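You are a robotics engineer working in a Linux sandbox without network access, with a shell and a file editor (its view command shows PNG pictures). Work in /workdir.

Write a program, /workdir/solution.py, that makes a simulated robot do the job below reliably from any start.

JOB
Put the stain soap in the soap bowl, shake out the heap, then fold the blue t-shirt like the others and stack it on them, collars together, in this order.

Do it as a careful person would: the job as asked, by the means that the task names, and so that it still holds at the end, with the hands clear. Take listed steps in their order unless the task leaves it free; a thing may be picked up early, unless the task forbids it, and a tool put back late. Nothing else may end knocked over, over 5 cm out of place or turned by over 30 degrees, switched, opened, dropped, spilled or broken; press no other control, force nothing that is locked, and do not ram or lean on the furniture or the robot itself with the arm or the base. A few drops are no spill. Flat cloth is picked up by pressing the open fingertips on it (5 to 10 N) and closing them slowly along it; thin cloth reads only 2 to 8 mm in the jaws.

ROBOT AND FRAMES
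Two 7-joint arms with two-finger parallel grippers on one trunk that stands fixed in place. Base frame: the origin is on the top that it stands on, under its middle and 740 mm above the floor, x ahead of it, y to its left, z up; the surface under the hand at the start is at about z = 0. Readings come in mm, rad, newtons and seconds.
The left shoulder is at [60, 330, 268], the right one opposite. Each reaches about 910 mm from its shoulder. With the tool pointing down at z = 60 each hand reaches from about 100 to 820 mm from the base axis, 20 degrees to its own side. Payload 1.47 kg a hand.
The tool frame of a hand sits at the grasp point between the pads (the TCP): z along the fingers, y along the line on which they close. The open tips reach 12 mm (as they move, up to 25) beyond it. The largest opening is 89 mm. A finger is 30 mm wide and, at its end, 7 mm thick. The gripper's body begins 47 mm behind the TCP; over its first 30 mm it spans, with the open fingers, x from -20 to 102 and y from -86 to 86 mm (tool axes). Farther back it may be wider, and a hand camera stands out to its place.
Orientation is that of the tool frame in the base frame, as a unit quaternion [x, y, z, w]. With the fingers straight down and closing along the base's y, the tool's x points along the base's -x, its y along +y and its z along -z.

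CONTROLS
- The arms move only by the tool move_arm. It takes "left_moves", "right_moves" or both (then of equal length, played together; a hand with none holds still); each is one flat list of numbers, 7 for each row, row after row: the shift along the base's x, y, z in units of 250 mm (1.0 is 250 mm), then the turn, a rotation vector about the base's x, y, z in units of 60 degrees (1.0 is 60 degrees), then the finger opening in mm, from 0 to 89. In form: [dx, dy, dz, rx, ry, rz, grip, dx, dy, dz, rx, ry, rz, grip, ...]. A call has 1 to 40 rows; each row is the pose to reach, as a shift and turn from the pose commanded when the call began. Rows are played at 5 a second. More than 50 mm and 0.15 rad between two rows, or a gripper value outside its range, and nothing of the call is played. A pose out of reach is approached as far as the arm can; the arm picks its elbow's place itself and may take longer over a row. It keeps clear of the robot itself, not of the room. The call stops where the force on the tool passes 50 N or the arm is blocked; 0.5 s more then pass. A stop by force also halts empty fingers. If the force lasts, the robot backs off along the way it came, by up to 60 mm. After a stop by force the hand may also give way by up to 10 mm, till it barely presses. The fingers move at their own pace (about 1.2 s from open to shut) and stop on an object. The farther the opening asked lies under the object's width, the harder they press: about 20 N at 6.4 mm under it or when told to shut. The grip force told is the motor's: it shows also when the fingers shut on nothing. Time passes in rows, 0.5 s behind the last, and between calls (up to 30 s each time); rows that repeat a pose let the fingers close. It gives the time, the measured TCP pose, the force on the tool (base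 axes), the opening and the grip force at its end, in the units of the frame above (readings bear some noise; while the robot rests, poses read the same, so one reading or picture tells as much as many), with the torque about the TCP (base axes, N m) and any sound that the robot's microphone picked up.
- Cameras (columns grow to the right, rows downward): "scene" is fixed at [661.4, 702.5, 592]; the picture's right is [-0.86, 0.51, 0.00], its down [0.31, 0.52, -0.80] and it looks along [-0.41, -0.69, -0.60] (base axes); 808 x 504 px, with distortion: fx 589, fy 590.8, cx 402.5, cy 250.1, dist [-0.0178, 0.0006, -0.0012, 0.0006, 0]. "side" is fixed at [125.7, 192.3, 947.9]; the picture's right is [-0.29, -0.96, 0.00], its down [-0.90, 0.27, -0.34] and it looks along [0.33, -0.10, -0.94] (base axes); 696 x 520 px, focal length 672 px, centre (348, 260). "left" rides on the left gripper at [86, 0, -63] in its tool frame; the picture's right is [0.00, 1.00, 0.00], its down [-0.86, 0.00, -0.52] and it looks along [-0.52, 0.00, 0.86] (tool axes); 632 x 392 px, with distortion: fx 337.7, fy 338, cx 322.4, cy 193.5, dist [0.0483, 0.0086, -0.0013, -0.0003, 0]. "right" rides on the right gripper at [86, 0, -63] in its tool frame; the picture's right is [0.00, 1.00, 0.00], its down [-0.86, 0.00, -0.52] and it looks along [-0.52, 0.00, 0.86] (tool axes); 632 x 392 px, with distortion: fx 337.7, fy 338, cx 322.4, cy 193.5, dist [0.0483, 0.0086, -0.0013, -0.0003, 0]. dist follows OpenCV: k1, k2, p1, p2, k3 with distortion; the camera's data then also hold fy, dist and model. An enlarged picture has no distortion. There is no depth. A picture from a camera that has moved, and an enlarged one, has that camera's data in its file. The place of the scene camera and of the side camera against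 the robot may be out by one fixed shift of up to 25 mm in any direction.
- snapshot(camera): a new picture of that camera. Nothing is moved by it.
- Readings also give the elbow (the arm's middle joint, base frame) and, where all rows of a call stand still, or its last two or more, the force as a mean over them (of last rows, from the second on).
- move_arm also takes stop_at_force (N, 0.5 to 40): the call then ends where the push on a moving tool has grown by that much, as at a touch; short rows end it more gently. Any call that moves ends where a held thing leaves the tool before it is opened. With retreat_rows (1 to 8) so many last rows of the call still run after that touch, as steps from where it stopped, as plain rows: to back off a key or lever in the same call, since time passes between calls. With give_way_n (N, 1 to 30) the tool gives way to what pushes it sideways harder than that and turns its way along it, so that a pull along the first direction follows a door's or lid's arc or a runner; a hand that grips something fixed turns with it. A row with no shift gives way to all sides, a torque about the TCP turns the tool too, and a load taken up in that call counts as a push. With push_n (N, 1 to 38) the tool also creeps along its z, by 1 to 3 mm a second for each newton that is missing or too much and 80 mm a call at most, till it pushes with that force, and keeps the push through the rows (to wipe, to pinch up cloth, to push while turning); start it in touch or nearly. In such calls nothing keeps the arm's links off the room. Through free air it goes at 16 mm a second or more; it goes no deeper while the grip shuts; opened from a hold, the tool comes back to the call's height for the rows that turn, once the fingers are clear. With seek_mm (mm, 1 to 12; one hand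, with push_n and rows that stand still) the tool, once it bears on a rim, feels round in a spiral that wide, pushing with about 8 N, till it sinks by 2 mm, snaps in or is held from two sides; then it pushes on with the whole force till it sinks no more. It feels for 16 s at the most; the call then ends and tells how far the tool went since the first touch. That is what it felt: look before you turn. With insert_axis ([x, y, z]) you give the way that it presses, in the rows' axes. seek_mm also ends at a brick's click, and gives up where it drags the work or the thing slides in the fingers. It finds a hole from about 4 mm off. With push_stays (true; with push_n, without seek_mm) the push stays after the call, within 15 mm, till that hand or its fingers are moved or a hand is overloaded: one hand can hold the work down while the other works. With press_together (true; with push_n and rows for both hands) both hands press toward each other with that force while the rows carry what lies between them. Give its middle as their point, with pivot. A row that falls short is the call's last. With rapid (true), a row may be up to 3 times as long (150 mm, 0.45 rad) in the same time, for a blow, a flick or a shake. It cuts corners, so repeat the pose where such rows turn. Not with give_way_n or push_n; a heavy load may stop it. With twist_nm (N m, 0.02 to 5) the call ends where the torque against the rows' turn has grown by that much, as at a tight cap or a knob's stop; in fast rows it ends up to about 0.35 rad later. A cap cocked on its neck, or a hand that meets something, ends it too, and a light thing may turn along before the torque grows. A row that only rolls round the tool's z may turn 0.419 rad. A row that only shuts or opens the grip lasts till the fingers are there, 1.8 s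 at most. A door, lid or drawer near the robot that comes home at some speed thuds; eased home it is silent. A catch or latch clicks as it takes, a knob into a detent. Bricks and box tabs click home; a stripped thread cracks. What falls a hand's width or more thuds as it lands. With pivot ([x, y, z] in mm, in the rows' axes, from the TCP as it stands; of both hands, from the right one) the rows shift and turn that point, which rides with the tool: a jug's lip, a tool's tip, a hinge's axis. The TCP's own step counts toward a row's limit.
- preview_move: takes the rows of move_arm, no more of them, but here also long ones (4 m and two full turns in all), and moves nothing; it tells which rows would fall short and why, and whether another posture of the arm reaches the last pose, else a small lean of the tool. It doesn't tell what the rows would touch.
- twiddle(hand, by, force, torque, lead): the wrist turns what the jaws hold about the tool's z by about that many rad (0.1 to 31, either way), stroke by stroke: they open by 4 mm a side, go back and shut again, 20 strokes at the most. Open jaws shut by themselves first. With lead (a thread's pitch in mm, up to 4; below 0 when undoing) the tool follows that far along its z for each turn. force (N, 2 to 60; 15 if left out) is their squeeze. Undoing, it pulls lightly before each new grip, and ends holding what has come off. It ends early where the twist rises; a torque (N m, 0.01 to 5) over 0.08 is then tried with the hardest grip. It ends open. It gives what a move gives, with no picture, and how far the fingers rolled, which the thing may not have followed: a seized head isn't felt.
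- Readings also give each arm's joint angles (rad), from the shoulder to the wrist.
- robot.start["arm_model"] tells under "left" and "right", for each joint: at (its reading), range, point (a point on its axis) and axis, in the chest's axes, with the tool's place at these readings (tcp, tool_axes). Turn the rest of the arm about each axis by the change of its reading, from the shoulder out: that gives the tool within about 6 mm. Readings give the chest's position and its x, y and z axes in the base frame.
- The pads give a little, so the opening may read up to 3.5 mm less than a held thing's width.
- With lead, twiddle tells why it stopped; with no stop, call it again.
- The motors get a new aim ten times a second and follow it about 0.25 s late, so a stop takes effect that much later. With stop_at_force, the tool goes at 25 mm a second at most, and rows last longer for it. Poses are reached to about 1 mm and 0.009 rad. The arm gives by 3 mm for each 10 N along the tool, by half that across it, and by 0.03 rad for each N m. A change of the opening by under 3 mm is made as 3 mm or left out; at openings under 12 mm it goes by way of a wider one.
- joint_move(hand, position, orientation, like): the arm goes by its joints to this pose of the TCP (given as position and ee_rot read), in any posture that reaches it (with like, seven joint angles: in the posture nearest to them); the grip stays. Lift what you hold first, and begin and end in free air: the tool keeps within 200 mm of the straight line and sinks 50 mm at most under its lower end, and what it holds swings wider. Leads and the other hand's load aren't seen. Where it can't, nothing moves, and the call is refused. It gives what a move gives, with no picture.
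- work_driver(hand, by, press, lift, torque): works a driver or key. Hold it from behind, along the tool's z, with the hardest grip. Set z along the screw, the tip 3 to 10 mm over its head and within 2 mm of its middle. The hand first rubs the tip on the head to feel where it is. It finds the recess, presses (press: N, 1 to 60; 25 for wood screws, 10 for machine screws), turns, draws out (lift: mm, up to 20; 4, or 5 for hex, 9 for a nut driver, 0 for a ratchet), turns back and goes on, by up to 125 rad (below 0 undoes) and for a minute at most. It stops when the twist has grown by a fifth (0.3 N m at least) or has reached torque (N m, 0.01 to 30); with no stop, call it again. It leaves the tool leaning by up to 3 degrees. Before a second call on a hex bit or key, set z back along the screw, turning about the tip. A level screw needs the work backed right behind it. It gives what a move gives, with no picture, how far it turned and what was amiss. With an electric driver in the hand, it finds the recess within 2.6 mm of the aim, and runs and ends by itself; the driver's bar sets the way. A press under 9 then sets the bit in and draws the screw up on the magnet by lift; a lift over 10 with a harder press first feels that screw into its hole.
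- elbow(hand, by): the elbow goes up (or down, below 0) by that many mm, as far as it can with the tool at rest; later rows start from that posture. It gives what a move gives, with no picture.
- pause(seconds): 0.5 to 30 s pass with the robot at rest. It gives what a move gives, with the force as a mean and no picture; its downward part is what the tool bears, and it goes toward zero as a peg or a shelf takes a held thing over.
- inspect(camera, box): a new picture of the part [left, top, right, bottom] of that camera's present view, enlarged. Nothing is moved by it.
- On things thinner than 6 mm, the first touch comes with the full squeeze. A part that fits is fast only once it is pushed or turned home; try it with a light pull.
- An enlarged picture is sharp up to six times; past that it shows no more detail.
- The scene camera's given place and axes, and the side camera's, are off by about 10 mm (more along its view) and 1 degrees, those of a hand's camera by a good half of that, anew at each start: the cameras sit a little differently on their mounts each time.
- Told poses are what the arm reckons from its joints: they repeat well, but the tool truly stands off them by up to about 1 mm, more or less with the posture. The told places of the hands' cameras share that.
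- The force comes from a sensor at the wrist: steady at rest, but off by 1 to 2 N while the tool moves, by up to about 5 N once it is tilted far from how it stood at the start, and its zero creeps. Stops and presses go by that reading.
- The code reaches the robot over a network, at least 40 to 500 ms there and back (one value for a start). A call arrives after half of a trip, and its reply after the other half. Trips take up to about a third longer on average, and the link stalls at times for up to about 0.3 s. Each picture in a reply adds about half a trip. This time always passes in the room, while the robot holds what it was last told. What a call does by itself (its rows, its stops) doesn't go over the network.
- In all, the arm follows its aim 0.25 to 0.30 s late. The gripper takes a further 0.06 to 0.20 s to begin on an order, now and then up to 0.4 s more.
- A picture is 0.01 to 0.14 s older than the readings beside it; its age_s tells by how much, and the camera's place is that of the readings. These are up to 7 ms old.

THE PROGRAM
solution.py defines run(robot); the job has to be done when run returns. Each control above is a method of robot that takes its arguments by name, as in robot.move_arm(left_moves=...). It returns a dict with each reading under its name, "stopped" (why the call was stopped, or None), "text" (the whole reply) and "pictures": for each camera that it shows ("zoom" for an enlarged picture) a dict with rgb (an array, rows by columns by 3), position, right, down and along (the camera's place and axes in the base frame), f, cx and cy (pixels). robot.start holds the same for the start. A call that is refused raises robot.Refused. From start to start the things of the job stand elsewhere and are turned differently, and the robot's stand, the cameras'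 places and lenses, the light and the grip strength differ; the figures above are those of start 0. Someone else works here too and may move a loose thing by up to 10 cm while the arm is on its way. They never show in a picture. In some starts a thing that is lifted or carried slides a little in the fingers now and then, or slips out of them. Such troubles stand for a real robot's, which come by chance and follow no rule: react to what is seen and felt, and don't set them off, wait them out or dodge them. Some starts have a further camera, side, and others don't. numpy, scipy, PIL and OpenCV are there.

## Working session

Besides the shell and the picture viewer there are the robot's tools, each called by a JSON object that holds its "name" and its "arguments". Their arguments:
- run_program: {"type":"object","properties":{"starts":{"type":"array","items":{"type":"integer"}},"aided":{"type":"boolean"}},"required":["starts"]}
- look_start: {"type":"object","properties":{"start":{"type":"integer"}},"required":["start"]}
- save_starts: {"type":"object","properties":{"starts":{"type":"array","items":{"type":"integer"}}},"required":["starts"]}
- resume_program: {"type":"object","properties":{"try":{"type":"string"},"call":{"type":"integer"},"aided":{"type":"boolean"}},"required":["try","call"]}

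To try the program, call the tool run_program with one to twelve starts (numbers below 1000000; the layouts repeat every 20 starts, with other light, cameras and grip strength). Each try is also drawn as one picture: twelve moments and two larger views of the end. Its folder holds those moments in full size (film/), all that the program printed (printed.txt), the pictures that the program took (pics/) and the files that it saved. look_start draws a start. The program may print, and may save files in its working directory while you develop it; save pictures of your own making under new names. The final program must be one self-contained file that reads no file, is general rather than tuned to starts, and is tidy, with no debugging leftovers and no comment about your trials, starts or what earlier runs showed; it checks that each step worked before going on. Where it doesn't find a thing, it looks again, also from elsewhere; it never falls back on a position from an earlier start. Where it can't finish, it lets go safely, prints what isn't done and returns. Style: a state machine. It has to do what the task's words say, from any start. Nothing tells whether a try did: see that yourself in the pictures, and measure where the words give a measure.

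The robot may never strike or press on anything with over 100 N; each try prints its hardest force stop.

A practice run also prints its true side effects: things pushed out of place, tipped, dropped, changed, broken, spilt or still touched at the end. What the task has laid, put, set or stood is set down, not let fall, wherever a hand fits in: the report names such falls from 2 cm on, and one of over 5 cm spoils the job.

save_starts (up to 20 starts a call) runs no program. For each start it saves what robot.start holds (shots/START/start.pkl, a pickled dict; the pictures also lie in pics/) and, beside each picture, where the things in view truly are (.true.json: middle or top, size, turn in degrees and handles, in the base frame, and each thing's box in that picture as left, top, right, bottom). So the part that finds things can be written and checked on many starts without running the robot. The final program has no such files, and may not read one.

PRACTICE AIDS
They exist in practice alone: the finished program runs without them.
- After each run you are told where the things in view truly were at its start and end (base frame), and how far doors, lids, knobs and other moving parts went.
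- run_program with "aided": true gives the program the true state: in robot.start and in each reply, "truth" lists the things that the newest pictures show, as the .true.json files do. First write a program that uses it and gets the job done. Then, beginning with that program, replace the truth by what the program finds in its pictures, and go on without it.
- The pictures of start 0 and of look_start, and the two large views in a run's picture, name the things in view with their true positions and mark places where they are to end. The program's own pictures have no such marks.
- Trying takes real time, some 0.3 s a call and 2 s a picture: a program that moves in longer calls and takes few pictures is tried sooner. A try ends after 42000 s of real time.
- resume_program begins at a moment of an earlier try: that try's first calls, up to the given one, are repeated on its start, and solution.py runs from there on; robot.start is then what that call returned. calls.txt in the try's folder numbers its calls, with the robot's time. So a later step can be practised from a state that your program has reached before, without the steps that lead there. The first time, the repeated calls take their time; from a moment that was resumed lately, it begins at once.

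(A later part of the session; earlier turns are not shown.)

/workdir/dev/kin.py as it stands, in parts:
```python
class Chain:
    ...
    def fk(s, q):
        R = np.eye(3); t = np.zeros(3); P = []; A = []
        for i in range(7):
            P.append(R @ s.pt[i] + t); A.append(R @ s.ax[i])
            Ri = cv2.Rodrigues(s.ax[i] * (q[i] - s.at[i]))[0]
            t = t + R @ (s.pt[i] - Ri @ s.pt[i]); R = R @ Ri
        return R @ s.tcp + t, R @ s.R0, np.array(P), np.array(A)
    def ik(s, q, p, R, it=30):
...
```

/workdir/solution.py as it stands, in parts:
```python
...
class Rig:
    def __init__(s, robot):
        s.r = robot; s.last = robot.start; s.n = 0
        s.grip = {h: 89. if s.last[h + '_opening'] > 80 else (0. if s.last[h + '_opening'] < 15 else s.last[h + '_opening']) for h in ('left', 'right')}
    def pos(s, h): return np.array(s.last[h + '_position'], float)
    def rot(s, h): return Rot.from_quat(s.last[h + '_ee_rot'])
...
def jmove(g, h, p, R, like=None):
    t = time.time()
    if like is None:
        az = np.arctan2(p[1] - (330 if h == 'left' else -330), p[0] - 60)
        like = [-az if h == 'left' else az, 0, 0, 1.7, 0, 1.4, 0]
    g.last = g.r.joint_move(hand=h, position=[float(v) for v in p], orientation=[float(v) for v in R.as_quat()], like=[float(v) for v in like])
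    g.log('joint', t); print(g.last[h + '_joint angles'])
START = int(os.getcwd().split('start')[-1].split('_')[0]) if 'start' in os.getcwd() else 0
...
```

```bash
cd /workdir; cat > dev/lib1.py <<'EOF'
import time, pickle, os, traceback
import numpy as np, cv2
from scipy.spatial.transform import Rotation as Rot
START = int(os.getcwd().split('start')[-1].split('_')[0]) if '_start' in os.getcwd() else 0
LOG = open('log.txt', 'a') if '_start' in os.getcwd() else None
def log(*a): print(*a, file=LOG, flush=True)
DOWN = Rot.from_quat([1, 0, 0, 0])
def hand(yaw=0., pitch=0., spin=0.):
    """fingers swung by pitch towards the heading yaw; camera on the far side / on top, spun ccw from above"""
    return Rot.from_euler('z', yaw, degrees=True) * Rot.from_euler('y', -pitch, degrees=True) * Rot.from_euler('z', spin, degrees=True) * DOWN
CAMAX = np.array([[0, 1, 0], [-.855, 0, -.519], [-.519, 0, .855]]).T
def look_at(pos, target, up):
    a = np.array(target, float) - pos; a /= np.linalg.norm(a)
    d = -np.array(up, float); d -= a * (a @ d); d /= np.linalg.norm(d)
    R = Rot.from_matrix(np.array([np.cross(d, a), d, a]).T @ CAMAX.T)
    return np.array(pos, float) - R.apply([86, 0, -63]), R
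H = ('left', 'right'); OTHER = {'left': 'right', 'right': 'left'}; SG = {'left': 1, 'right': -1}
class Rig:
    def __init__(s, robot):
        s.r = robot; s.last = robot.start; s.n = 0; s.truth = robot.start.get('truth')
        s.grip = {h: 89. if s.last[h + '_opening'] > 80 else (0. if s.last[h + '_opening'] < 15 else s.last[h + '_opening']) for h in H}
        s.cmd = {h: s.meas(h) for h in H}
    def meas(s, h): return np.array(s.last[h + '_position'], float), Rot.from_quat(s.last[h + '_ee_rot'])
    def pos(s, h): return s.cmd[h][0].copy()
    def rot(s, h): return s.cmd[h][1]
    def rows(s, h, poses):
        p0, r0 = s.cmd[h]; out = []
        for p, r, g in poses:
            out += list((p - p0) / 250) + list((r * r0.inv()).as_rotvec() / (np.pi / 3)) + [float(g)]
        return [float(v) for v in out]
    def play(s, plan, **kw):
        n = max(len(v) for v in plan.values())
        plan = {h: v + [v[-1]] * (n - len(v)) for h, v in plan.items()}
        k = (n + 39) // 40; per = (n + k - 1) // k
        for i in range(0, n, per):
            t = time.time()
            s.last = s.r.move_arm(**{h + '_moves': s.rows(h, v[i:i + per]) for h, v in plan.items()}, **kw)
            note = ''
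            for h, v in plan.items():
                p, r, s.grip[h] = v[i:i + per][-1]; m = s.meas(h)
                if s.last['stopped'] or np.linalg.norm(m[0] - p) > 12 or (m[1] * r.inv()).magnitude() > .06:
                    s.cmd[h] = m; note += ' SHORT %s %.0f %.2f' % (h, np.linalg.norm(m[0] - p), (m[1] * r.inv()).magnitude())
                    if not s.last['stopped']: log(s.last['text'][-600:])
                else: s.cmd[h] = (p, r)
            s.log('move%d' % len(v[i:i + per]) + note, t)
            if s.last['stopped']: break
        return s.last
    def log(s, what, t):
        L = s.last; s.n += 1
        log(s.n, what, 't', L['time_s'], 'real %.0f' % (time.time() - t), 'L', np.round(L['left_position']).tolist(), L['left_opening'], L['left_force'], 'R', np.round(L['right_position']).tolist(), L['right_opening'], L['right_force'], L['stopped'] or '')
    def go(s, step=48., turn=0.145, hold=0, left=None, right=None, **kw):
        W = {h: (w if isinstance(w, list) else [w]) for h, w in (('left', left), ('right', right)) if w is not None}
        cur = {h: (s.pos(h), s.rot(h), s.grip[h]) for h in W}; plan = {h: [] for h in W}
        for k in range(max(len(w) for w in W.values())):
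            nxt = {}
            for h, w in W.items():
                p, r, g = (tuple(w[min(k, len(w) - 1)]) + (None, None))[:3]
                nxt[h] = (cur[h][0] if p is None else np.array(p, float), cur[h][1] if r is None else r, cur[h][2] if g is None else g)
            n = max(1, *[int(np.ceil(max(np.linalg.norm(nxt[h][0] - cur[h][0]) / step, (nxt[h][1] * cur[h][1].inv()).magnitude() / turn))) for h in W])
            for h in W:
                dv = (nxt[h][1] * cur[h][1].inv()).as_rotvec()
                for i in range(1, n + 1):
                    a = i / n
                    plan[h].append((cur[h][0] + a * (nxt[h][0] - cur[h][0]), Rot.from_rotvec(a * dv) * cur[h][1], nxt[h][2]))
            cur = nxt
        for h in W: plan[h] += [plan[h][-1]] * hold
        if step > 50 or turn > .15: kw['rapid'] = True
        return s.play(plan, **kw)
    def snap(s, c):
        if c not in s.r.start['pictures'] and c == 'side': return None
        t = time.time(); r = s.r.snapshot(camera=c); s.n += 1
        b = thing(r.get('truth') or [], 'blue')
        if b: s.blue = b
        log(s.n, 'snap', c, 'real %.0f' % (time.time() - t), b and {k: b[k] for k in ('own_corners', 'neck', 'lies_open', 'top_z')})
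        return r['pictures'][c]
    def jmove(s, h, p, R, like=None):
        t = time.time()
        if like is None:
            az = np.arctan2(p[1] - 330 * SG[h], p[0] - 60)
            like = [-az * SG[h], 0, 0, 1.7, 0, 1.4, 0]
        s.last = s.r.joint_move(hand=h, position=[float(v) for v in p], orientation=[float(v) for v in R.as_quat()], like=[float(v) for v in like])
        s.cmd[h] = (np.array(p, float), R); s.log('joint', t)
def thing(T, name):
    for t in T:
        if name in t['name']: return t
def wrap(a, n=180): return (a + n / 2) % n - n / 2
def soap(g):
    T = g.r.start['truth']; s = thing(T, 'soap'); b = [t for t in T if t['name'] == 'bowl'][0]['top']
    h = 'left' if b[1] > 0 else 'right'; c = np.array(s['centre']); R = hand(wrap(s['yaw']))
    g.go(**{h: [([c[0], c[1], 220], R, 66)], OTHER[h]: ([380, -420 * SG[h], 330], hand())}, step=120, turn=.4)
    g.go(**{h: [([c[0], c[1], 25],), (None, None, 36)]})
    g.go(**{h: [([c[0], c[1], 200],), ([b[0] + 100, b[1], 200], hand()), ([b[0], b[1], 120],), ([b[0], b[1], 32],), (None, None, 58), ([b[0], b[1], 120],), ([380, 250 * SG[h], 250],)]})
def pinch(g, w=45, z=23., **T):
    """T: hand -> (xy, R)"""
    g.go(**{h: ([p[0], p[1], 170], R, w) for h, (p, R) in T.items()}, step=120, turn=.4)
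    g.go(**{h: [([p[0], p[1], 45],), ([p[0], p[1], z],), (None,), (None, None, 0)] for h, (p, R) in T.items()})
def shake(g, hs, d=(0, 0, -70), n=3):
    g.play({h: [(g.pos(h) + np.array(d) * k, g.rot(h), 0) for k in (1, 0) * n + (0,)] for h in hs}, rapid=True)
def top(g, x=400, y=40):
    g.go(left=([x + 20, y + 130, 620], hand(0, 31), 89), right=([x, -350, 450], hand(0, 31), 89), step=130, turn=.4)
    g.snap('left'); g.snap('scene')
EOF
cat > dev/e3.py <<'EOF'
def viewer(g, h, p):
    o = OTHER[h]
    return look_at([430, p[1] - 520 * SG[h], 460], [p[0], p[1], 470], [1, 0, 0])
def hang(g, h, sh=True):
    p = g.pos(h); top_ = np.array([450, 70 * SG[h], 800])
    q, R = viewer(g, h, top_)
    g.go(**{h: [([p[0], p[1], max(300, p[2])], hand(-30 * SG[h], 30) if p[2] < 200 and p[2] < 60 else None), (top_, hand(-35 * SG[h], 90))], OTHER[h]: [([400, -420 * SG[h], 400], hand(0, 60), 89), (q, R)]}, step=90, turn=.4)
    g.snap(OTHER[h])
    if sh:
        shake(g, [h]); g.go(**{h: (None,)}, hold=4); g.snap(OTHER[h]); g.snap(OTHER[h])
def airgrab(g, o, c):
    c = np.array(c, float) + [0, 0, 15]; R = hand(-70 * SG[o], 80 if c[2] > 140 else 55); z = R.apply([0, 0, 1])
    g.go(**{o: (c - 130 * z, R, 89)}, step=130, turn=.4); g.snap(o)
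    g.go(**{o: [(c + 5 * z,), (None, None, 0)]}, step=40); g.snap(o)
def lay1(g):
    g.go(left=[([480, -60, 640], hand(-40, 80)), ([480, 150, 250], hand(-30, 45)), ([480, 400, 60], hand(-10, 20)), (None, None, 60), ([480, 400, 200],)], right=([380, -450, 420], hand(0, 50)), step=80, turn=.3)
def two(g, d, fling=False, y0=40):
    P = lambda x, z, pit: dict(left=([x, y0 + d / 2, z], hand(-10, pit)), right=([x, y0 - d / 2, z], hand(10, pit)))
    def seq(L): return {h: [P(*a)[h] for a in L] for h in H}
    g.go(**seq([(480, 640, 70)]), step=80, turn=.3); g.snap('scene')
    shake(g, H); g.snap('scene'); g.snap('left')
    if fling:
        g.go(**seq([(380, 600, 60), (660, 600, 70), (640, 400, 60), (400, 150, 20), (260, 60, 0)]), step=148, turn=.44)
    else:
        g.go(**seq([(660, 600, 70), (640, 400, 55), (450, 130, 20), (240, 50, 0)]), step=70, turn=.3)
    g.go(**{h: [(None, None, 60), (g.pos(h) + [0, 0, 130],)] for h in H})
def run(robot):
    g = Rig(robot); k = START // 20
    g.jmove('right', [380, -300, 300], hand(0, 0)); g.jmove('left', [420, 250, 300], hand(0, 0))
    soap(g)
    b = thing(robot.start['truth'], 'blue'); c = np.array(b['centre']); oc = np.array(b['own_corners']); nk = np.array(b['neck'])
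    def at(p, inset=12, tilt=0):
        d = (p - c)[:2]; d /= np.linalg.norm(d); a = np.degrees(np.arctan2(d[1], d[0]))
        return p[:2] - inset * d, hand(wrap(a))
    if k in (0, 1, 2, 3, 6, 7, 8):
        if k == 3:
            g.go(left=([c[0], c[1] - 10, 200], hand(), 45), step=120); g.go(left=[([c[0], c[1] - 10, 100],), (None, None, 0)])
        else: pinch(g, left=at({0: nk, 1: oc[2], 2: oc[0], 6: oc[0], 7: oc[2], 8: nk}[k], 0 if k in (2, 6) else 12))
        hang(g, 'left')
        oc = np.array(g.blue['own_corners'])
        if k < 4: lay1(g)
        elif k == 6:
            airgrab(g, 'right', oc[1]); two(g, 330)
        elif k == 7:
            airgrab(g, 'right', oc[oc[:, 2].argmin()]); two(g, 560)
        elif k == 8:
            i = oc[:2, 2].argmin(); airgrab(g, 'right', oc[i])
            g.go(right=(g.pos('right') + [0, -100, 100],), left=([450, 150, 560], hand(-35, 70)), step=90, turn=.3)
            g.go(left=(None, None, 89)); hang(g, 'right')
            airgrab(g, 'left', np.array(g.blue['own_corners'])[1 - i]); two(g, 330, True)
    else:
        a, b_ = {4: (oc[2], oc[3]), 5: (oc[2], oc[3]), 9: (oc[2], oc[0]), 10: (nk, oc[0]), 11: (nk, oc[3])}[k]
        pa, Ra = at(a); pb, Rb = at(b_, 0 if k in (9, 10) else 12)
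        pinch(g, left=(pa, Ra))
        g.go(left=([pa[0] - 20, pa[1] + 90, 70], hand(-90, 35, 90)), step=48)
        g.snap('scene'); oc = np.array(g.blue['own_corners']); c = np.array(g.blue['centre'])
        pb, Rb = at(oc[0] if k in (9, 10) else oc[3], 5)
        pinch(g, right=(pb, Rb))
        two(g, {4: 480, 5: 480, 9: 380, 10: 440, 11: 260}[k], k == 5)
    top(g)
EOF
cat dev/lib1.py dev/e3.py > solution.py
cat > tools/fake.py <<'EOF'
"""Kinematics-only stand-in for the robot, to catch code errors and unreachable poses."""
import pickle, json, glob, numpy as np, cv2, sys
from scipy.spatial.transform import Rotation as Rot
exec(open('/workdir/dev/kin.py').read())
class Fake:
    class Refused(Exception): pass
    def __init__(s, n):
        s.start = pickle.load(open(f'/workdir/shots/{n%20}/start.pkl', 'rb')); T = {}
        for f in glob.glob(f'/workdir/shots/{n%20}/pics/*.true.json'):
            for t in json.load(open(f))['things']: T[t['name']] = t
        s.start['truth'] = list(T.values()); s.st = dict(s.start); s.t = 0
        s.C = {h: Chain(s.start['arm_model'][h], np.array(s.start['chest position'])) for h in ('left', 'right')}
        s.q = {h: s.C[h].at.copy() for h in s.C}
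    def rep(s):
        for h in s.C:
            p, R = s.C[h].fk(s.q[h])[:2]; s.st[h + '_position'] = p.tolist(); s.st[h + '_ee_rot'] = Rot.from_matrix(R).as_quat().tolist(); s.st[h + '_joint angles'] = s.q[h].tolist()
        s.st['time_s'] = round(s.t, 1); s.st['text'] = ''
        return dict(s.st)
    def joint_move(s, hand, position, orientation, like):
        s.q[hand], e, a = s.C[hand].ik(like, np.array(position), Rot.from_quat(orientation).as_matrix(), 100); s.t += 4
        return s.rep()
    def move_arm(s, left_moves=None, right_moves=None, rapid=False, **kw):
        for h, m in (('left', left_moves), ('right', right_moves)):
            if m is None: continue
            m = np.array(m).reshape(-1, 7); p0, R0 = s.C[h].fk(s.q[h])[:2]; pp, pr = np.zeros(3), Rot.identity()
            for i, r in enumerate(m):
                dR = Rot.from_rotvec(r[3:6] * np.pi / 3); k = 3 if rapid else 1
                assert np.linalg.norm(r[:3] * 250 - pp) <= 50 * k and (dR * pr.inv()).magnitude() <= .15 * k
                pp, pr = r[:3] * 250, dR; q0 = s.q[h]
                s.q[h], e, a = s.C[h].ik(s.q[h], p0 + pp, dR.as_matrix() @ R0)
                if e > 3 or a > .02 or np.abs(s.q[h] - q0).max() > .9: print('   !! ', h, 'row', i, (p0 + pp).round(), round(e), round(a, 2), s.q[h].round(2))
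            s.st[h + '_opening'] = m[-1, 6]
        s.t += len(m) * .2 + .6
        return s.rep()
    def snapshot(s, camera): return s.start
    def pause(s, seconds): s.t += seconds; return s.rep()
EOF
cat > /tmp/t.py <<'EOF'
import sys; sys.path.insert(0,'tools'); from fake import *
src=open('solution.py').read()
for k in range(12):
    G={}; exec(src,G); G['START']=19+20*k; G['log']=lambda *a:None
    f=Fake(19); print('k',k)
    if k in(6,7,8):
        b=[t for t in f.start['truth'] if 'blue' in t['name']][0]
        import copy; s2=copy.deepcopy(f.start); [t for t in s2['truth'] if 'blue' in t['name']][0]['own_corners']=[[450,50,250],[450,50,420],[450,50,150],[450,50,300]]
        f.snapshot=lambda camera:s2
    G['run'](f); print(f.t)
EOF
python3 /tmp/t.py
```

```text
k 0Traceback (most recent call last):
  File "/tmp/t.py", line 10, in <module>
    G['run'](f); print(f.t)
    ~~~~~~~~^^^
  File "<string>", line 131, in run
  File "<string>", line 91, in soap
  File "<string>", line 68, in go
  File "<string>", line 37, in play
  File "/workdir/tools/fake.py", line 33, in move_arm
    s.t += len(m) * .2 + .6
           ~~~^^^
TypeError: object of type 'NoneType' has no len()
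```

```bash
cd /workdir; sed -i 's/s.t += len(m) \* .2 + .6/s.t += len(left_moves or right_moves) \/ 7 * .2 + .6/' tools/fake.py; python3 /tmp/t.py 2>&1 | cut -c1-150 | head -90
```

```text
k 0
   !!  left row 20 [220. 365.  32.] 7 0.02 [ 0.56 -1.88 -1.59  3.16 -1.57  1.9   0.58]
   !!  left row 21 [220. 365.  32.] 7 0.02 [ 0.56 -1.88 -1.59  3.16 -1.57  1.9   0.58]
32.400000000000006
k 1
   !!  left row 20 [220. 365.  32.] 7 0.02 [ 0.56 -1.88 -1.59  3.16 -1.57  1.9   0.58]
   !!  left row 21 [220. 365.  32.] 7 0.02 [ 0.56 -1.88 -1.59  3.16 -1.57  1.9   0.58]
32.800000000000004
k 2
   !!  left row 20 [220. 365.  32.] 7 0.02 [ 0.56 -1.88 -1.59  3.16 -1.57  1.9   0.58]
   !!  left row 21 [220. 365.  32.] 7 0.02 [ 0.56 -1.88 -1.59  3.16 -1.57  1.9   0.58]
32.6
k 3
   !!  left row 20 [220. 365.  32.] 7 0.02 [ 0.56 -1.88 -1.59  3.16 -1.57  1.9   0.58]
   !!  left row 21 [220. 365.  32.] 7 0.02 [ 0.56 -1.88 -1.59  3.16 -1.57  1.9   0.58]
32.0
k 4
   !!  left row 20 [220. 365.  32.] 7 0.02 [ 0.56 -1.88 -1.59  3.16 -1.57  1.9   0.58]
   !!  left row 21 [220. 365.  32.] 7 0.02 [ 0.56 -1.88 -1.59  3.16 -1.57  1.9   0.58]
37.4
k 5
   !!  left row 20 [220. 365.  32.] 7 0.02 [ 0.56 -1.88 -1.59  3.16 -1.57  1.9   0.58]
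   !!  left row 21 [220. 365.  32.] 7 0.02 [ 0.56 -1.88 -1.59  3.16 -1.57  1.9   0.58]
36.4
k 6
   !!  left row 20 [220. 365.  32.] 7 0.02 [ 0.56 -1.88 -1.59  3.16 -1.57  1.9   0.58]
   !!  left row 21 [220. 365.  32.] 7 0.02 [ 0.56 -1.88 -1.59  3.16 -1.57  1.9   0.58]
   !!  right row 1 [466. -35. 537.] 0 0.0 [ 0.6  -0.54  0.1   2.34  0.73  0.04 -0.66]
39.800000000000004
k 7
   !!  left row 20 [220. 365.  32.] 7 0.02 [ 0.56 -1.88 -1.59  3.16 -1.57  1.9   0.58]
   !!  left row 21 [220. 365.  32.] 7 0.02 [ 0.56 -1.88 -1.59  3.16 -1.57  1.9   0.58]
40.800000000000004
k 8
   !!  left row 20 [220. 365.  32.] 7 0.02 [ 0.56 -1.88 -1.59  3.16 -1.57  1.9   0.58]
   !!  left row 21 [220. 365.  32.] 7 0.02 [ 0.56 -1.88 -1.59  3.16 -1.57  1.9   0.58]
49.80000000000001
k 9
   !!  left row 20 [220. 365.  32.] 7 0.02 [ 0.56 -1.88 -1.59  3.16 -1.57  1.9   0.58]
   !!  left row 21 [220. 365.  32.] 7 0.02 [ 0.56 -1.88 -1.59  3.16 -1.57  1.9   0.58]
37.6
k 10
   !!  left row 20 [220. 365.  32.] 7 0.02 [ 0.56 -1.88 -1.59  3.16 -1.57  1.9   0.58]
   !!  left row 21 [220. 365.  32.] 7 0.02 [ 0.56 -1.88 -1.59  3.16 -1.57  1.9   0.58]
36.2
k 11
   !!  left row 20 [220. 365.  32.] 7 0.02 [ 0.56 -1.88 -1.59  3.16 -1.57  1.9   0.58]
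   !!  left row 21 [220. 365.  32.] 7 0.02 [ 0.56 -1.88 -1.59  3.16 -1.57  1.9   0.58]
35.8
```

```bash
cd /workdir; python3 - <<'EOF'
s=open('dev/lib1.py').read()
s=s.replace("h = 'left' if b[1] > 0 else 'right'; c","h = 'right' if b[1] > 0 else 'left'; c").replace("([380, -420 * SG[h], 330], hand())","([520, -520 * SG[h], 420], hand())").replace("c[1], 25]","c[1], 28]").replace("b[1], 32]","b[1], 34]").replace("([380, 250 * SG[h], 250],)","([380, 330 * SG[h], 250],)")
open('dev/lib1.py','w').write(s)
s=open('dev/e3.py').read()
s=s.replace("g.jmove('left', [420, 250, 300], hand(0, 0))","g.jmove('left', [500, 450, 400], hand(0, 0))")
open('dev/e3.py','w').write(s)
EOF
cat dev/lib1.py dev/e3.py > solution.py; python3 /tmp/t.py 2>&1 | cut -c1-150 | head -40
```

```text
k 0
   !!  right row 14 [334. 322. 200.] 7 0.0 [ 1.16  1.04  0.05  0.54 -0.04  1.56  1.05]
   !!  right row 15 [320. 365. 200.] 24 0.07 [ 1.21  1.06  0.    0.54 -0.    1.48  1.21]
   !!  right row 16 [287. 365. 173.] 14 0.04 [ 1.26  1.09  0.    0.54 -0.    1.47  1.26]
   !!  right row 17 [253. 365. 147.] 9 0.0 [ 1.3   1.11  0.    0.57 -0.    1.46  1.3 ]
35.00000000000001
k 1
   !!  right row 14 [334. 322. 200.] 7 0.0 [ 1.16  1.04  0.05  0.54 -0.04  1.56  1.05]
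   !!  right row 15 [320. 365. 200.] 24 0.07 [ 1.21  1.06  0.    0.54 -0.    1.48  1.21]
   !!  right row 16 [287. 365. 173.] 14 0.04 [ 1.26  1.09  0.    0.54 -0.    1.47  1.26]
   !!  right row 17 [253. 365. 147.] 9 0.0 [ 1.3   1.11  0.    0.57 -0.    1.46  1.3 ]
35.00000000000001
k 2
   !!  right row 14 [334. 322. 200.] 7 0.0 [ 1.16  1.04  0.05  0.54 -0.04  1.56  1.05]
   !!  right row 15 [320. 365. 200.] 24 0.07 [ 1.21  1.06  0.    0.54 -0.    1.48  1.21]
   !!  right row 16 [287. 365. 173.] 14 0.04 [ 1.26  1.09  0.    0.54 -0.    1.47  1.26]
   !!  right row 17 [253. 365. 147.] 9 0.0 [ 1.3   1.11  0.    0.57 -0.    1.46  1.3 ]
35.00000000000001
k 3
   !!  right row 14 [334. 322. 200.] 7 0.0 [ 1.16  1.04  0.05  0.54 -0.04  1.56  1.05]
   !!  right row 15 [320. 365. 200.] 24 0.07 [ 1.21  1.06  0.    0.54 -0.    1.48  1.21]
   !!  right row 16 [287. 365. 173.] 14 0.04 [ 1.26  1.09  0.    0.54 -0.    1.47  1.26]
   !!  right row 17 [253. 365. 147.] 9 0.0 [ 1.3   1.11  0.    0.57 -0.    1.46  1.3 ]
   !!  left row 17 [480. 400. 130.] 0 0.0 [ 0.57 -0.22 -0.8   2.65 -0.05  0.32 -0.37]
34.4
k 4
   !!  right row 14 [334. 322. 200.] 7 0.0 [ 1.16  1.04  0.05  0.54 -0.04  1.56  1.05]
   !!  right row 15 [320. 365. 200.] 24 0.07 [ 1.21  1.06  0.    0.54 -0.    1.48  1.21]
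   !!  right row 16 [287. 365. 173.] 14 0.04 [ 1.26  1.09  0.    0.54 -0.    1.47  1.26]
   !!  right row 17 [253. 365. 147.] 9 0.0 [ 1.3   1.11  0.    0.57 -0.    1.46  1.3 ]
39.4
k 5
   !!  right row 14 [334. 322. 200.] 7 0.0 [ 1.16  1.04  0.05  0.54 -0.04  1.56  1.05]
   !!  right row 15 [320. 365. 200.] 24 0.07 [ 1.21  1.06  0.    0.54 -0.    1.48  1.21]
   !!  right row 16 [287. 365. 173.] 14 0.04 [ 1.26  1.09  0.    0.54 -0.    1.47  1.26]
   !!  right row 17 [253. 365. 147.] 9 0.0 [ 1.3   1.11  0.    0.57 -0.    1.46  1.3 ]
38.4
k 6
   !!  right row 14 [334. 322. 200.] 7 0.0 [ 1.16  1.04  0.05  0.54 -0.04  1.56  1.05]
   !!  right row 15 [320. 365. 200.] 24 0.07 [ 1.21  1.06  0.    0.54 -0.    1.48  1.21]
```

{"name": "run_program", "arguments": {"starts": [19,39,59,79,99,119,139,159,179,199,219,239], "aided": true}}

```text
start 19: the program ran to its end; ended at 37 s after 17 calls; force stops 1, the hardest at 77 N; side effects: wj soap was dropped, not set down; stain soap was let fall 17 cm into its place; picture: runs/005_start19/film.png
truly, at the start (base frame, mm): stain soap middle [493.0, -156.0, 13.0], turned 89.0 degrees; bowl top [220.0, 365.0, 5.0], turned -169.0 degrees; blue painting t-shirt middle [496.0, 17.0, 35.0], its own corners (two of the hem, then the upper outer ends) [[576.0, 25.0, 2.0], [504.0, -4.0, 1.0], [465.0, 113.0, 1.0], [566.0, -46.0, 3.0]], the middle of its top edge [397.0, 56.0, 2.0], 17% lying open; soap bowl middle [220.0, 365.0, 18.0], turned -169.0 degrees; folded red t-shirt middle [509.0, -409.0, 31.0], turned 77.0 degrees; folded yellow t-shirt middle [503.0, -397.0, 10.0], turned 76.0 degrees
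truly, at the end (base frame, mm): stain soap middle [330.0, 342.0, 13.0], turned -42.0 degrees; bowl top [220.0, 365.0, 5.0], turned -169.0 degrees; blue painting t-shirt middle [496.0, 17.0, 35.0], its own corners (two of the hem, then the upper outer ends) [[576.0, 25.0, 2.0], [504.0, -4.0, 1.0], [465.0, 113.0, 1.0], [566.0, -46.0, 3.0]], the middle of its top edge [397.0, 56.0, 2.0], 17% lying open; folded red t-shirt middle [509.0, -409.0, 31.0], turned 77.0 degrees

start 39: the program ran to its end; ended at 32 s after 17 calls; force stops 1, the hardest at 62 N; side effects: wj soap was dropped, not set down; stain soap was let fall 17 cm into its place; picture: runs/005_start39/film.png
truly, at the start (base frame, mm): stain soap middle [493.0, -156.0, 13.0], turned 89.0 degrees; bowl top [220.0, 365.0, 5.0], turned -169.0 degrees; blue painting t-shirt middle [496.0, 18.0, 35.0], its own corners (two of the hem, then the upper outer ends) [[576.0, 25.0, 2.0], [504.0, -4.0, 1.0], [465.0, 113.0, 1.0], [566.0, -46.0, 3.0]], the middle of its top edge [397.0, 56.0, 2.0], 17% lying open; folded red t-shirt middle [509.0, -408.0, 31.0], turned 77.0 degrees; soap bowl middle [220.0, 365.0, 18.0], turned -169.0 degrees; folded yellow t-shirt middle [503.0, -397.0, 10.0], turned 76.0 degrees
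truly, at the end (base frame, mm): stain soap middle [337.0, 321.0, 13.0], turned -20.0 degrees; bowl top [220.0, 365.0, 5.0], turned -169.0 degrees; blue painting t-shirt middle [496.0, 18.0, 35.0], its own corners (two of the hem, then the upper outer ends) [[576.0, 25.0, 2.0], [504.0, -4.0, 1.0], [465.0, 113.0, 1.0], [566.0, -46.0, 3.0]], the middle of its top edge [397.0, 56.0, 2.0], 17% lying open; soap bowl middle [220.0, 365.0, 18.0], turned -169.0 degrees

start 59: the program ran to its end; ended at 25 s after 17 calls; force stops 0; side effects: wj soap was dropped, not set down; stain soap was let fall 17 cm into its place; picture: runs/005_start59/film.png
truly, at the start (base frame, mm): stain soap middle [493.0, -156.0, 13.0], turned 89.0 degrees; bowl top [220.0, 365.0, 5.0], turned -169.0 degrees; blue painting t-shirt middle [496.0, 17.0, 35.0], its own corners (two of the hem, then the upper outer ends) [[576.0, 25.0, 2.0], [504.0, -4.0, 1.0], [465.0, 113.0, 1.0], [566.0, -46.0, 3.0]], the middle of its top edge [397.0, 56.0, 2.0], 17% lying open; soap bowl middle [220.0, 365.0, 18.0], turned -169.0 degrees
truly, at the end (base frame, mm): stain soap middle [337.0, 313.0, 13.0], turned 0.0 degrees; bowl top [220.0, 365.0, 5.0], turned -169.0 degrees; blue painting t-shirt middle [496.0, 17.0, 35.0], its own corners (two of the hem, then the upper outer ends) [[576.0, 25.0, 2.0], [504.0, -4.0, 1.0], [465.0, 113.0, 1.0], [566.0, -46.0, 3.0]], the middle of its top edge [397.0, 56.0, 2.0], 17% lying open; soap bowl middle [220.0, 365.0, 18.0], turned -169.0 degrees; small canvas middle [380.0, 670.0, 129.0], turned -3.0 degrees

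start 79: the program ran to its end; ended at 28 s after 17 calls; force stops 0; side effects: wj soap was dropped, not set down; stain soap was let fall 17 cm into its place; picture: runs/005_start79/film.png
truly, at the start (base frame, mm): stain soap middle [493.0, -156.0, 13.0], turned 89.0 degrees; bowl top [220.0, 365.0, 5.0], turned -169.0 degrees; blue painting t-shirt middle [496.0, 17.0, 35.0], its own corners (two of the hem, then the upper outer ends) [[576.0, 25.0, 2.0], [504.0, -4.0, 1.0], [465.0, 113.0, 1.0], [566.0, -46.0, 3.0]], the middle of its top edge [397.0, 56.0, 2.0], 17% lying open; soap bowl middle [220.0, 365.0, 18.0], turned -169.0 degrees; small canvas middle [380.0, 670.0, 129.0], turned -3.0 degrees
truly, at the end (base frame, mm): stain soap middle [331.0, 330.0, 13.0], turned 14.0 degrees; bowl top [220.0, 365.0, 5.0], turned -169.0 degrees; blue painting t-shirt middle [496.0, 17.0, 35.0], its own corners (two of the hem, then the upper outer ends) [[576.0, 25.0, 2.0], [504.0, -4.0, 1.0], [465.0, 113.0, 1.0], [566.0, -46.0, 3.0]], the middle of its top edge [397.0, 56.0, 2.0], 17% lying open; soap bowl middle [220.0, 365.0, 18.0], turned -169.0 degrees

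start 99: the program ran to its end; ended at 36 s after 21 calls; force stops 0; side effects: wj soap was dropped, not set down; stain soap was let fall 17 cm into its place; picture: runs/005_start99/film.png
truly, at the start (base frame, mm): stain soap middle [493.0, -156.0, 13.0], turned 89.0 degrees; bowl top [220.0, 365.0, 5.0], turned -169.0 degrees; blue painting t-shirt middle [496.0, 17.0, 35.0], its own corners (two of the hem, then the upper outer ends) [[576.0, 25.0, 2.0], [504.0, -4.0, 1.0], [465.0, 113.0, 1.0], [566.0, -46.0, 3.0]], the middle of its top edge [397.0, 56.0, 2.0], 17% lying open; soap bowl middle [220.0, 365.0, 18.0], turned -169.0 degrees
truly, at the end (base frame, mm): stain soap middle [335.0, 323.0, 13.0], turned 10.0 degrees; bowl top [220.0, 365.0, 5.0], turned -169.0 degrees; blue painting t-shirt middle [496.0, 17.0, 35.0], its own corners (two of the hem, then the upper outer ends) [[576.0, 25.0, 2.0], [504.0, -4.0, 1.0], [465.0, 113.0, 1.0], [566.0, -46.0, 3.0]], the middle of its top edge [397.0, 56.0, 2.0], 17% lying open; soap bowl middle [220.0, 365.0, 18.0], turned -169.0 degrees; small canvas middle [380.0, 670.0, 129.0], turned -3.0 degrees

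start 119: the program ran to its end; ended at 36 s after 21 calls; force stops 0; side effects: wj soap was dropped, not set down; stain soap was let fall 17 cm into its place; picture: runs/005_start119/film.png
truly, at the start (base frame, mm): stain soap middle [493.0, -156.0, 13.0], turned 89.0 degrees; bowl top [220.0, 365.0, 5.0], turned -169.0 degrees; blue painting t-shirt middle [496.0, 17.0, 35.0], its own corners (two of the hem, then the upper outer ends) [[576.0, 25.0, 2.0], [504.0, -4.0, 1.0], [465.0, 113.0, 1.0], [566.0, -46.0, 3.0]], the middle of its top edge [397.0, 56.0, 2.0], 17% lying open; soap bowl middle [220.0, 365.0, 18.0], turned -169.0 degrees; folded red t-shirt middle [509.0, -409.0, 31.0], turned 77.0 degrees
truly, at the end (base frame, mm): stain soap middle [356.0, 290.0, 13.0], turned -2.0 degrees; bowl top [220.0, 365.0, 5.0], turned -169.0 degrees; blue painting t-shirt middle [496.0, 17.0, 35.0], its own corners (two of the hem, then the upper outer ends) [[576.0, 25.0, 2.0], [504.0, -4.0, 1.0], [465.0, 113.0, 1.0], [566.0, -46.0, 3.0]], the middle of its top edge [397.0, 56.0, 2.0], 17% lying open; soap bowl middle [220.0, 365.0, 18.0], turned -169.0 degrees

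start 139: the program ran to its end; ended at 36 s after 27 calls; force stops 0; side effects: wj soap was dropped, not set down; stain soap was let fall 17 cm into its place; picture: runs/005_start139/film.png
truly, at the start (base frame, mm): stain soap middle [493.0, -156.0, 13.0], turned 89.0 degrees; bowl top [220.0, 365.0, 5.0], turned -169.0 degrees; blue painting t-shirt middle [496.0, 17.0, 35.0], its own corners (two of the hem, then the upper outer ends) [[576.0, 25.0, 2.0], [504.0, -4.0, 1.0], [465.0, 113.0, 1.0], [566.0, -46.0, 3.0]], the middle of its top edge [397.0, 56.0, 2.0], 17% lying open; soap bowl middle [220.0, 365.0, 18.0], turned -169.0 degrees; folded red t-shirt middle [509.0, -409.0, 31.0], turned 77.0 degrees; folded yellow t-shirt middle [503.0, -397.0, 10.0], turned 76.0 degrees; small canvas middle [380.0, 670.0, 129.0], turned -3.0 degrees
truly, at the end (base frame, mm): stain soap middle [335.0, 312.0, 13.0], turned 5.0 degrees; bowl top [220.0, 365.0, 5.0], turned -169.0 degrees; blue painting t-shirt middle [496.0, 17.0, 35.0], its own corners (two of the hem, then the upper outer ends) [[576.0, 25.0, 2.0], [504.0, -4.0, 1.0], [465.0, 113.0, 1.0], [566.0, -46.0, 3.0]], the middle of its top edge [397.0, 56.0, 2.0], 17% lying open; folded red t-shirt middle [509.0, -409.0, 31.0], turned 77.0 degrees

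start 159: the program ran to its end; ended at 42 s after 27 calls; force stops 4, the hardest at 66 N; side effects: wj soap was dropped, not set down; stain soap was let fall 17 cm into its place; picture: runs/005_start159/film.png
truly, at the start (base frame, mm): stain soap middle [493.0, -156.0, 13.0], turned 89.0 degrees; bowl top [220.0, 365.0, 5.0], turned -169.0 degrees; blue painting t-shirt middle [496.0, 17.0, 35.0], its own corners (two of the hem, then the upper outer ends) [[576.0, 25.0, 2.0], [504.0, -4.0, 1.0], [465.0, 113.0, 1.0], [566.0, -46.0, 3.0]], the middle of its top edge [397.0, 56.0, 2.0], 17% lying open; soap bowl middle [220.0, 365.0, 18.0], turned -169.0 degrees; folded red t-shirt middle [509.0, -409.0, 31.0], turned 77.0 degrees; folded yellow t-shirt middle [503.0, -397.0, 10.0], turned 76.0 degrees
truly, at the end (base frame, mm): stain soap middle [343.0, 288.0, 13.0], turned 9.0 degrees; bowl top [220.0, 365.0, 5.0], turned -169.0 degrees; blue painting t-shirt middle [496.0, 17.0, 35.0], its own corners (two of the hem, then the upper outer ends) [[576.0, 25.0, 2.0], [504.0, -4.0, 1.0], [465.0, 113.0, 1.0], [566.0, -46.0, 3.0]], the middle of its top edge [397.0, 56.0, 2.0], 17% lying open

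start 179: the program ran to its end; ended at 79 s after 39 calls; force stops 4, the hardest at 81 N; side effects: wj soap was dropped, not set down; stain soap was let fall 17 cm into its place; picture: runs/005_start179/film.png
truly, at the start (base frame, mm): stain soap middle [493.0, -156.0, 13.0], turned 89.0 degrees; bowl top [220.0, 365.0, 5.0], turned -169.0 degrees; blue painting t-shirt middle [496.0, 18.0, 35.0], its own corners (two of the hem, then the upper outer ends) [[576.0, 25.0, 2.0], [504.0, -4.0, 1.0], [465.0, 113.0, 1.0], [566.0, -46.0, 3.0]], the middle of its top edge [397.0, 56.0, 2.0], 17% lying open; soap bowl middle [220.0, 365.0, 18.0], turned -169.0 degrees
truly, at the end (base frame, mm): stain soap middle [348.0, 309.0, 13.0], turned 0.0 degrees; bowl top [220.0, 365.0, 5.0], turned -169.0 degrees; blue painting t-shirt middle [496.0, 18.0, 35.0], its own corners (two of the hem, then the upper outer ends) [[576.0, 25.0, 2.0], [504.0, -4.0, 1.0], [465.0, 113.0, 1.0], [566.0, -46.0, 3.0]], the middle of its top edge [397.0, 56.0, 2.0], 17% lying open; folded red t-shirt middle [509.0, -408.0, 31.0], turned 77.0 degrees

start 199: the program ran to its end; ended at 36 s after 21 calls; force stops 0; side effects: wj soap was dropped, not set down; stain soap was let fall 17 cm into its place; picture: runs/005_start199/film.png
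truly, at the start (base frame, mm): stain soap middle [493.0, -156.0, 13.0], turned 89.0 degrees; bowl top [220.0, 365.0, 5.0], turned -169.0 degrees; blue painting t-shirt middle [496.0, 17.0, 35.0], its own corners (two of the hem, then the upper outer ends) [[576.0, 25.0, 2.0], [504.0, -4.0, 1.0], [465.0, 113.0, 1.0], [566.0, -46.0, 3.0]], the middle of its top edge [397.0, 56.0, 2.0], 17% lying open; soap bowl middle [220.0, 365.0, 18.0], turned -169.0 degrees
truly, at the end (base frame, mm): stain soap middle [335.0, 316.0, 13.0], turned 9.0 degrees; bowl top [220.0, 365.0, 5.0], turned -169.0 degrees; blue painting t-shirt middle [496.0, 17.0, 35.0], its own corners (two of the hem, then the upper outer ends) [[576.0, 25.0, 2.0], [504.0, -4.0, 1.0], [465.0, 113.0, 1.0], [566.0, -46.0, 3.0]], the middle of its top edge [397.0, 56.0, 2.0], 17% lying open; soap bowl middle [220.0, 365.0, 18.0], turned -169.0 degrees; small canvas middle [380.0, 670.0, 129.0], turned -3.0 degrees

start 219: the program ran to its end; ended at 39 s after 21 calls; force stops 0; side effects: wj soap was dropped, not set down; stain soap was let fall 17 cm into its place; picture: runs/005_start219/film.png
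truly, at the start (base frame, mm): stain soap middle [493.0, -156.0, 13.0], turned 89.0 degrees; bowl top [220.0, 365.0, 5.0], turned -169.0 degrees; blue painting t-shirt middle [496.0, 17.0, 35.0], its own corners (two of the hem, then the upper outer ends) [[576.0, 25.0, 2.0], [504.0, -4.0, 1.0], [465.0, 113.0, 1.0], [566.0, -46.0, 3.0]], the middle of its top edge [397.0, 56.0, 2.0], 17% lying open; soap bowl middle [220.0, 365.0, 18.0], turned -169.0 degrees; folded red t-shirt middle [509.0, -409.0, 31.0], turned 77.0 degrees; folded yellow t-shirt middle [503.0, -397.0, 10.0], turned 76.0 degrees
truly, at the end (base frame, mm): stain soap middle [345.0, 300.0, 13.0], turned 10.0 degrees; bowl top [220.0, 365.0, 5.0], turned -169.0 degrees; blue painting t-shirt middle [496.0, 17.0, 35.0], its own corners (two of the hem, then the upper outer ends) [[576.0, 25.0, 2.0], [504.0, -4.0, 1.0], [465.0, 113.0, 1.0], [566.0, -46.0, 3.0]], the middle of its top edge [397.0, 56.0, 2.0], 17% lying open; folded red t-shirt middle [509.0, -409.0, 31.0], turned 77.0 degrees

start 239: the program ran to its end; ended at 34 s after 21 calls; force stops 0; side effects: wj soap was dropped, not set down; stain soap was let fall 16 cm into its place; picture: runs/005_start239/film.png
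truly, at the start (base frame, mm): stain soap middle [493.0, -156.0, 13.0], turned 89.0 degrees; bowl top [220.0, 365.0, 5.0], turned -169.0 degrees; blue painting t-shirt middle [496.0, 18.0, 35.0], its own corners (two of the hem, then the upper outer ends) [[576.0, 25.0, 2.0], [504.0, -4.0, 1.0], [465.0, 113.0, 1.0], [566.0, -46.0, 3.0]], the middle of its top edge [397.0, 56.0, 2.0], 17% lying open; soap bowl middle [220.0, 365.0, 18.0], turned -169.0 degrees
truly, at the end (base frame, mm): stain soap middle [348.0, 311.0, 13.0], turned 9.0 degrees; bowl top [220.0, 365.0, 5.0], turned -169.0 degrees; blue painting t-shirt middle [496.0, 18.0, 35.0], its own corners (two of the hem, then the upper outer ends) [[576.0, 25.0, 2.0], [504.0, -4.0, 1.0], [465.0, 113.0, 1.0], [566.0, -46.0, 3.0]], the middle of its top edge [397.0, 56.0, 2.0], 17% lying open; soap bowl middle [220.0, 365.0, 18.0], turned -169.0 degrees; small canvas middle [380.0, 670.0, 129.0], turned -3.0 degrees
```

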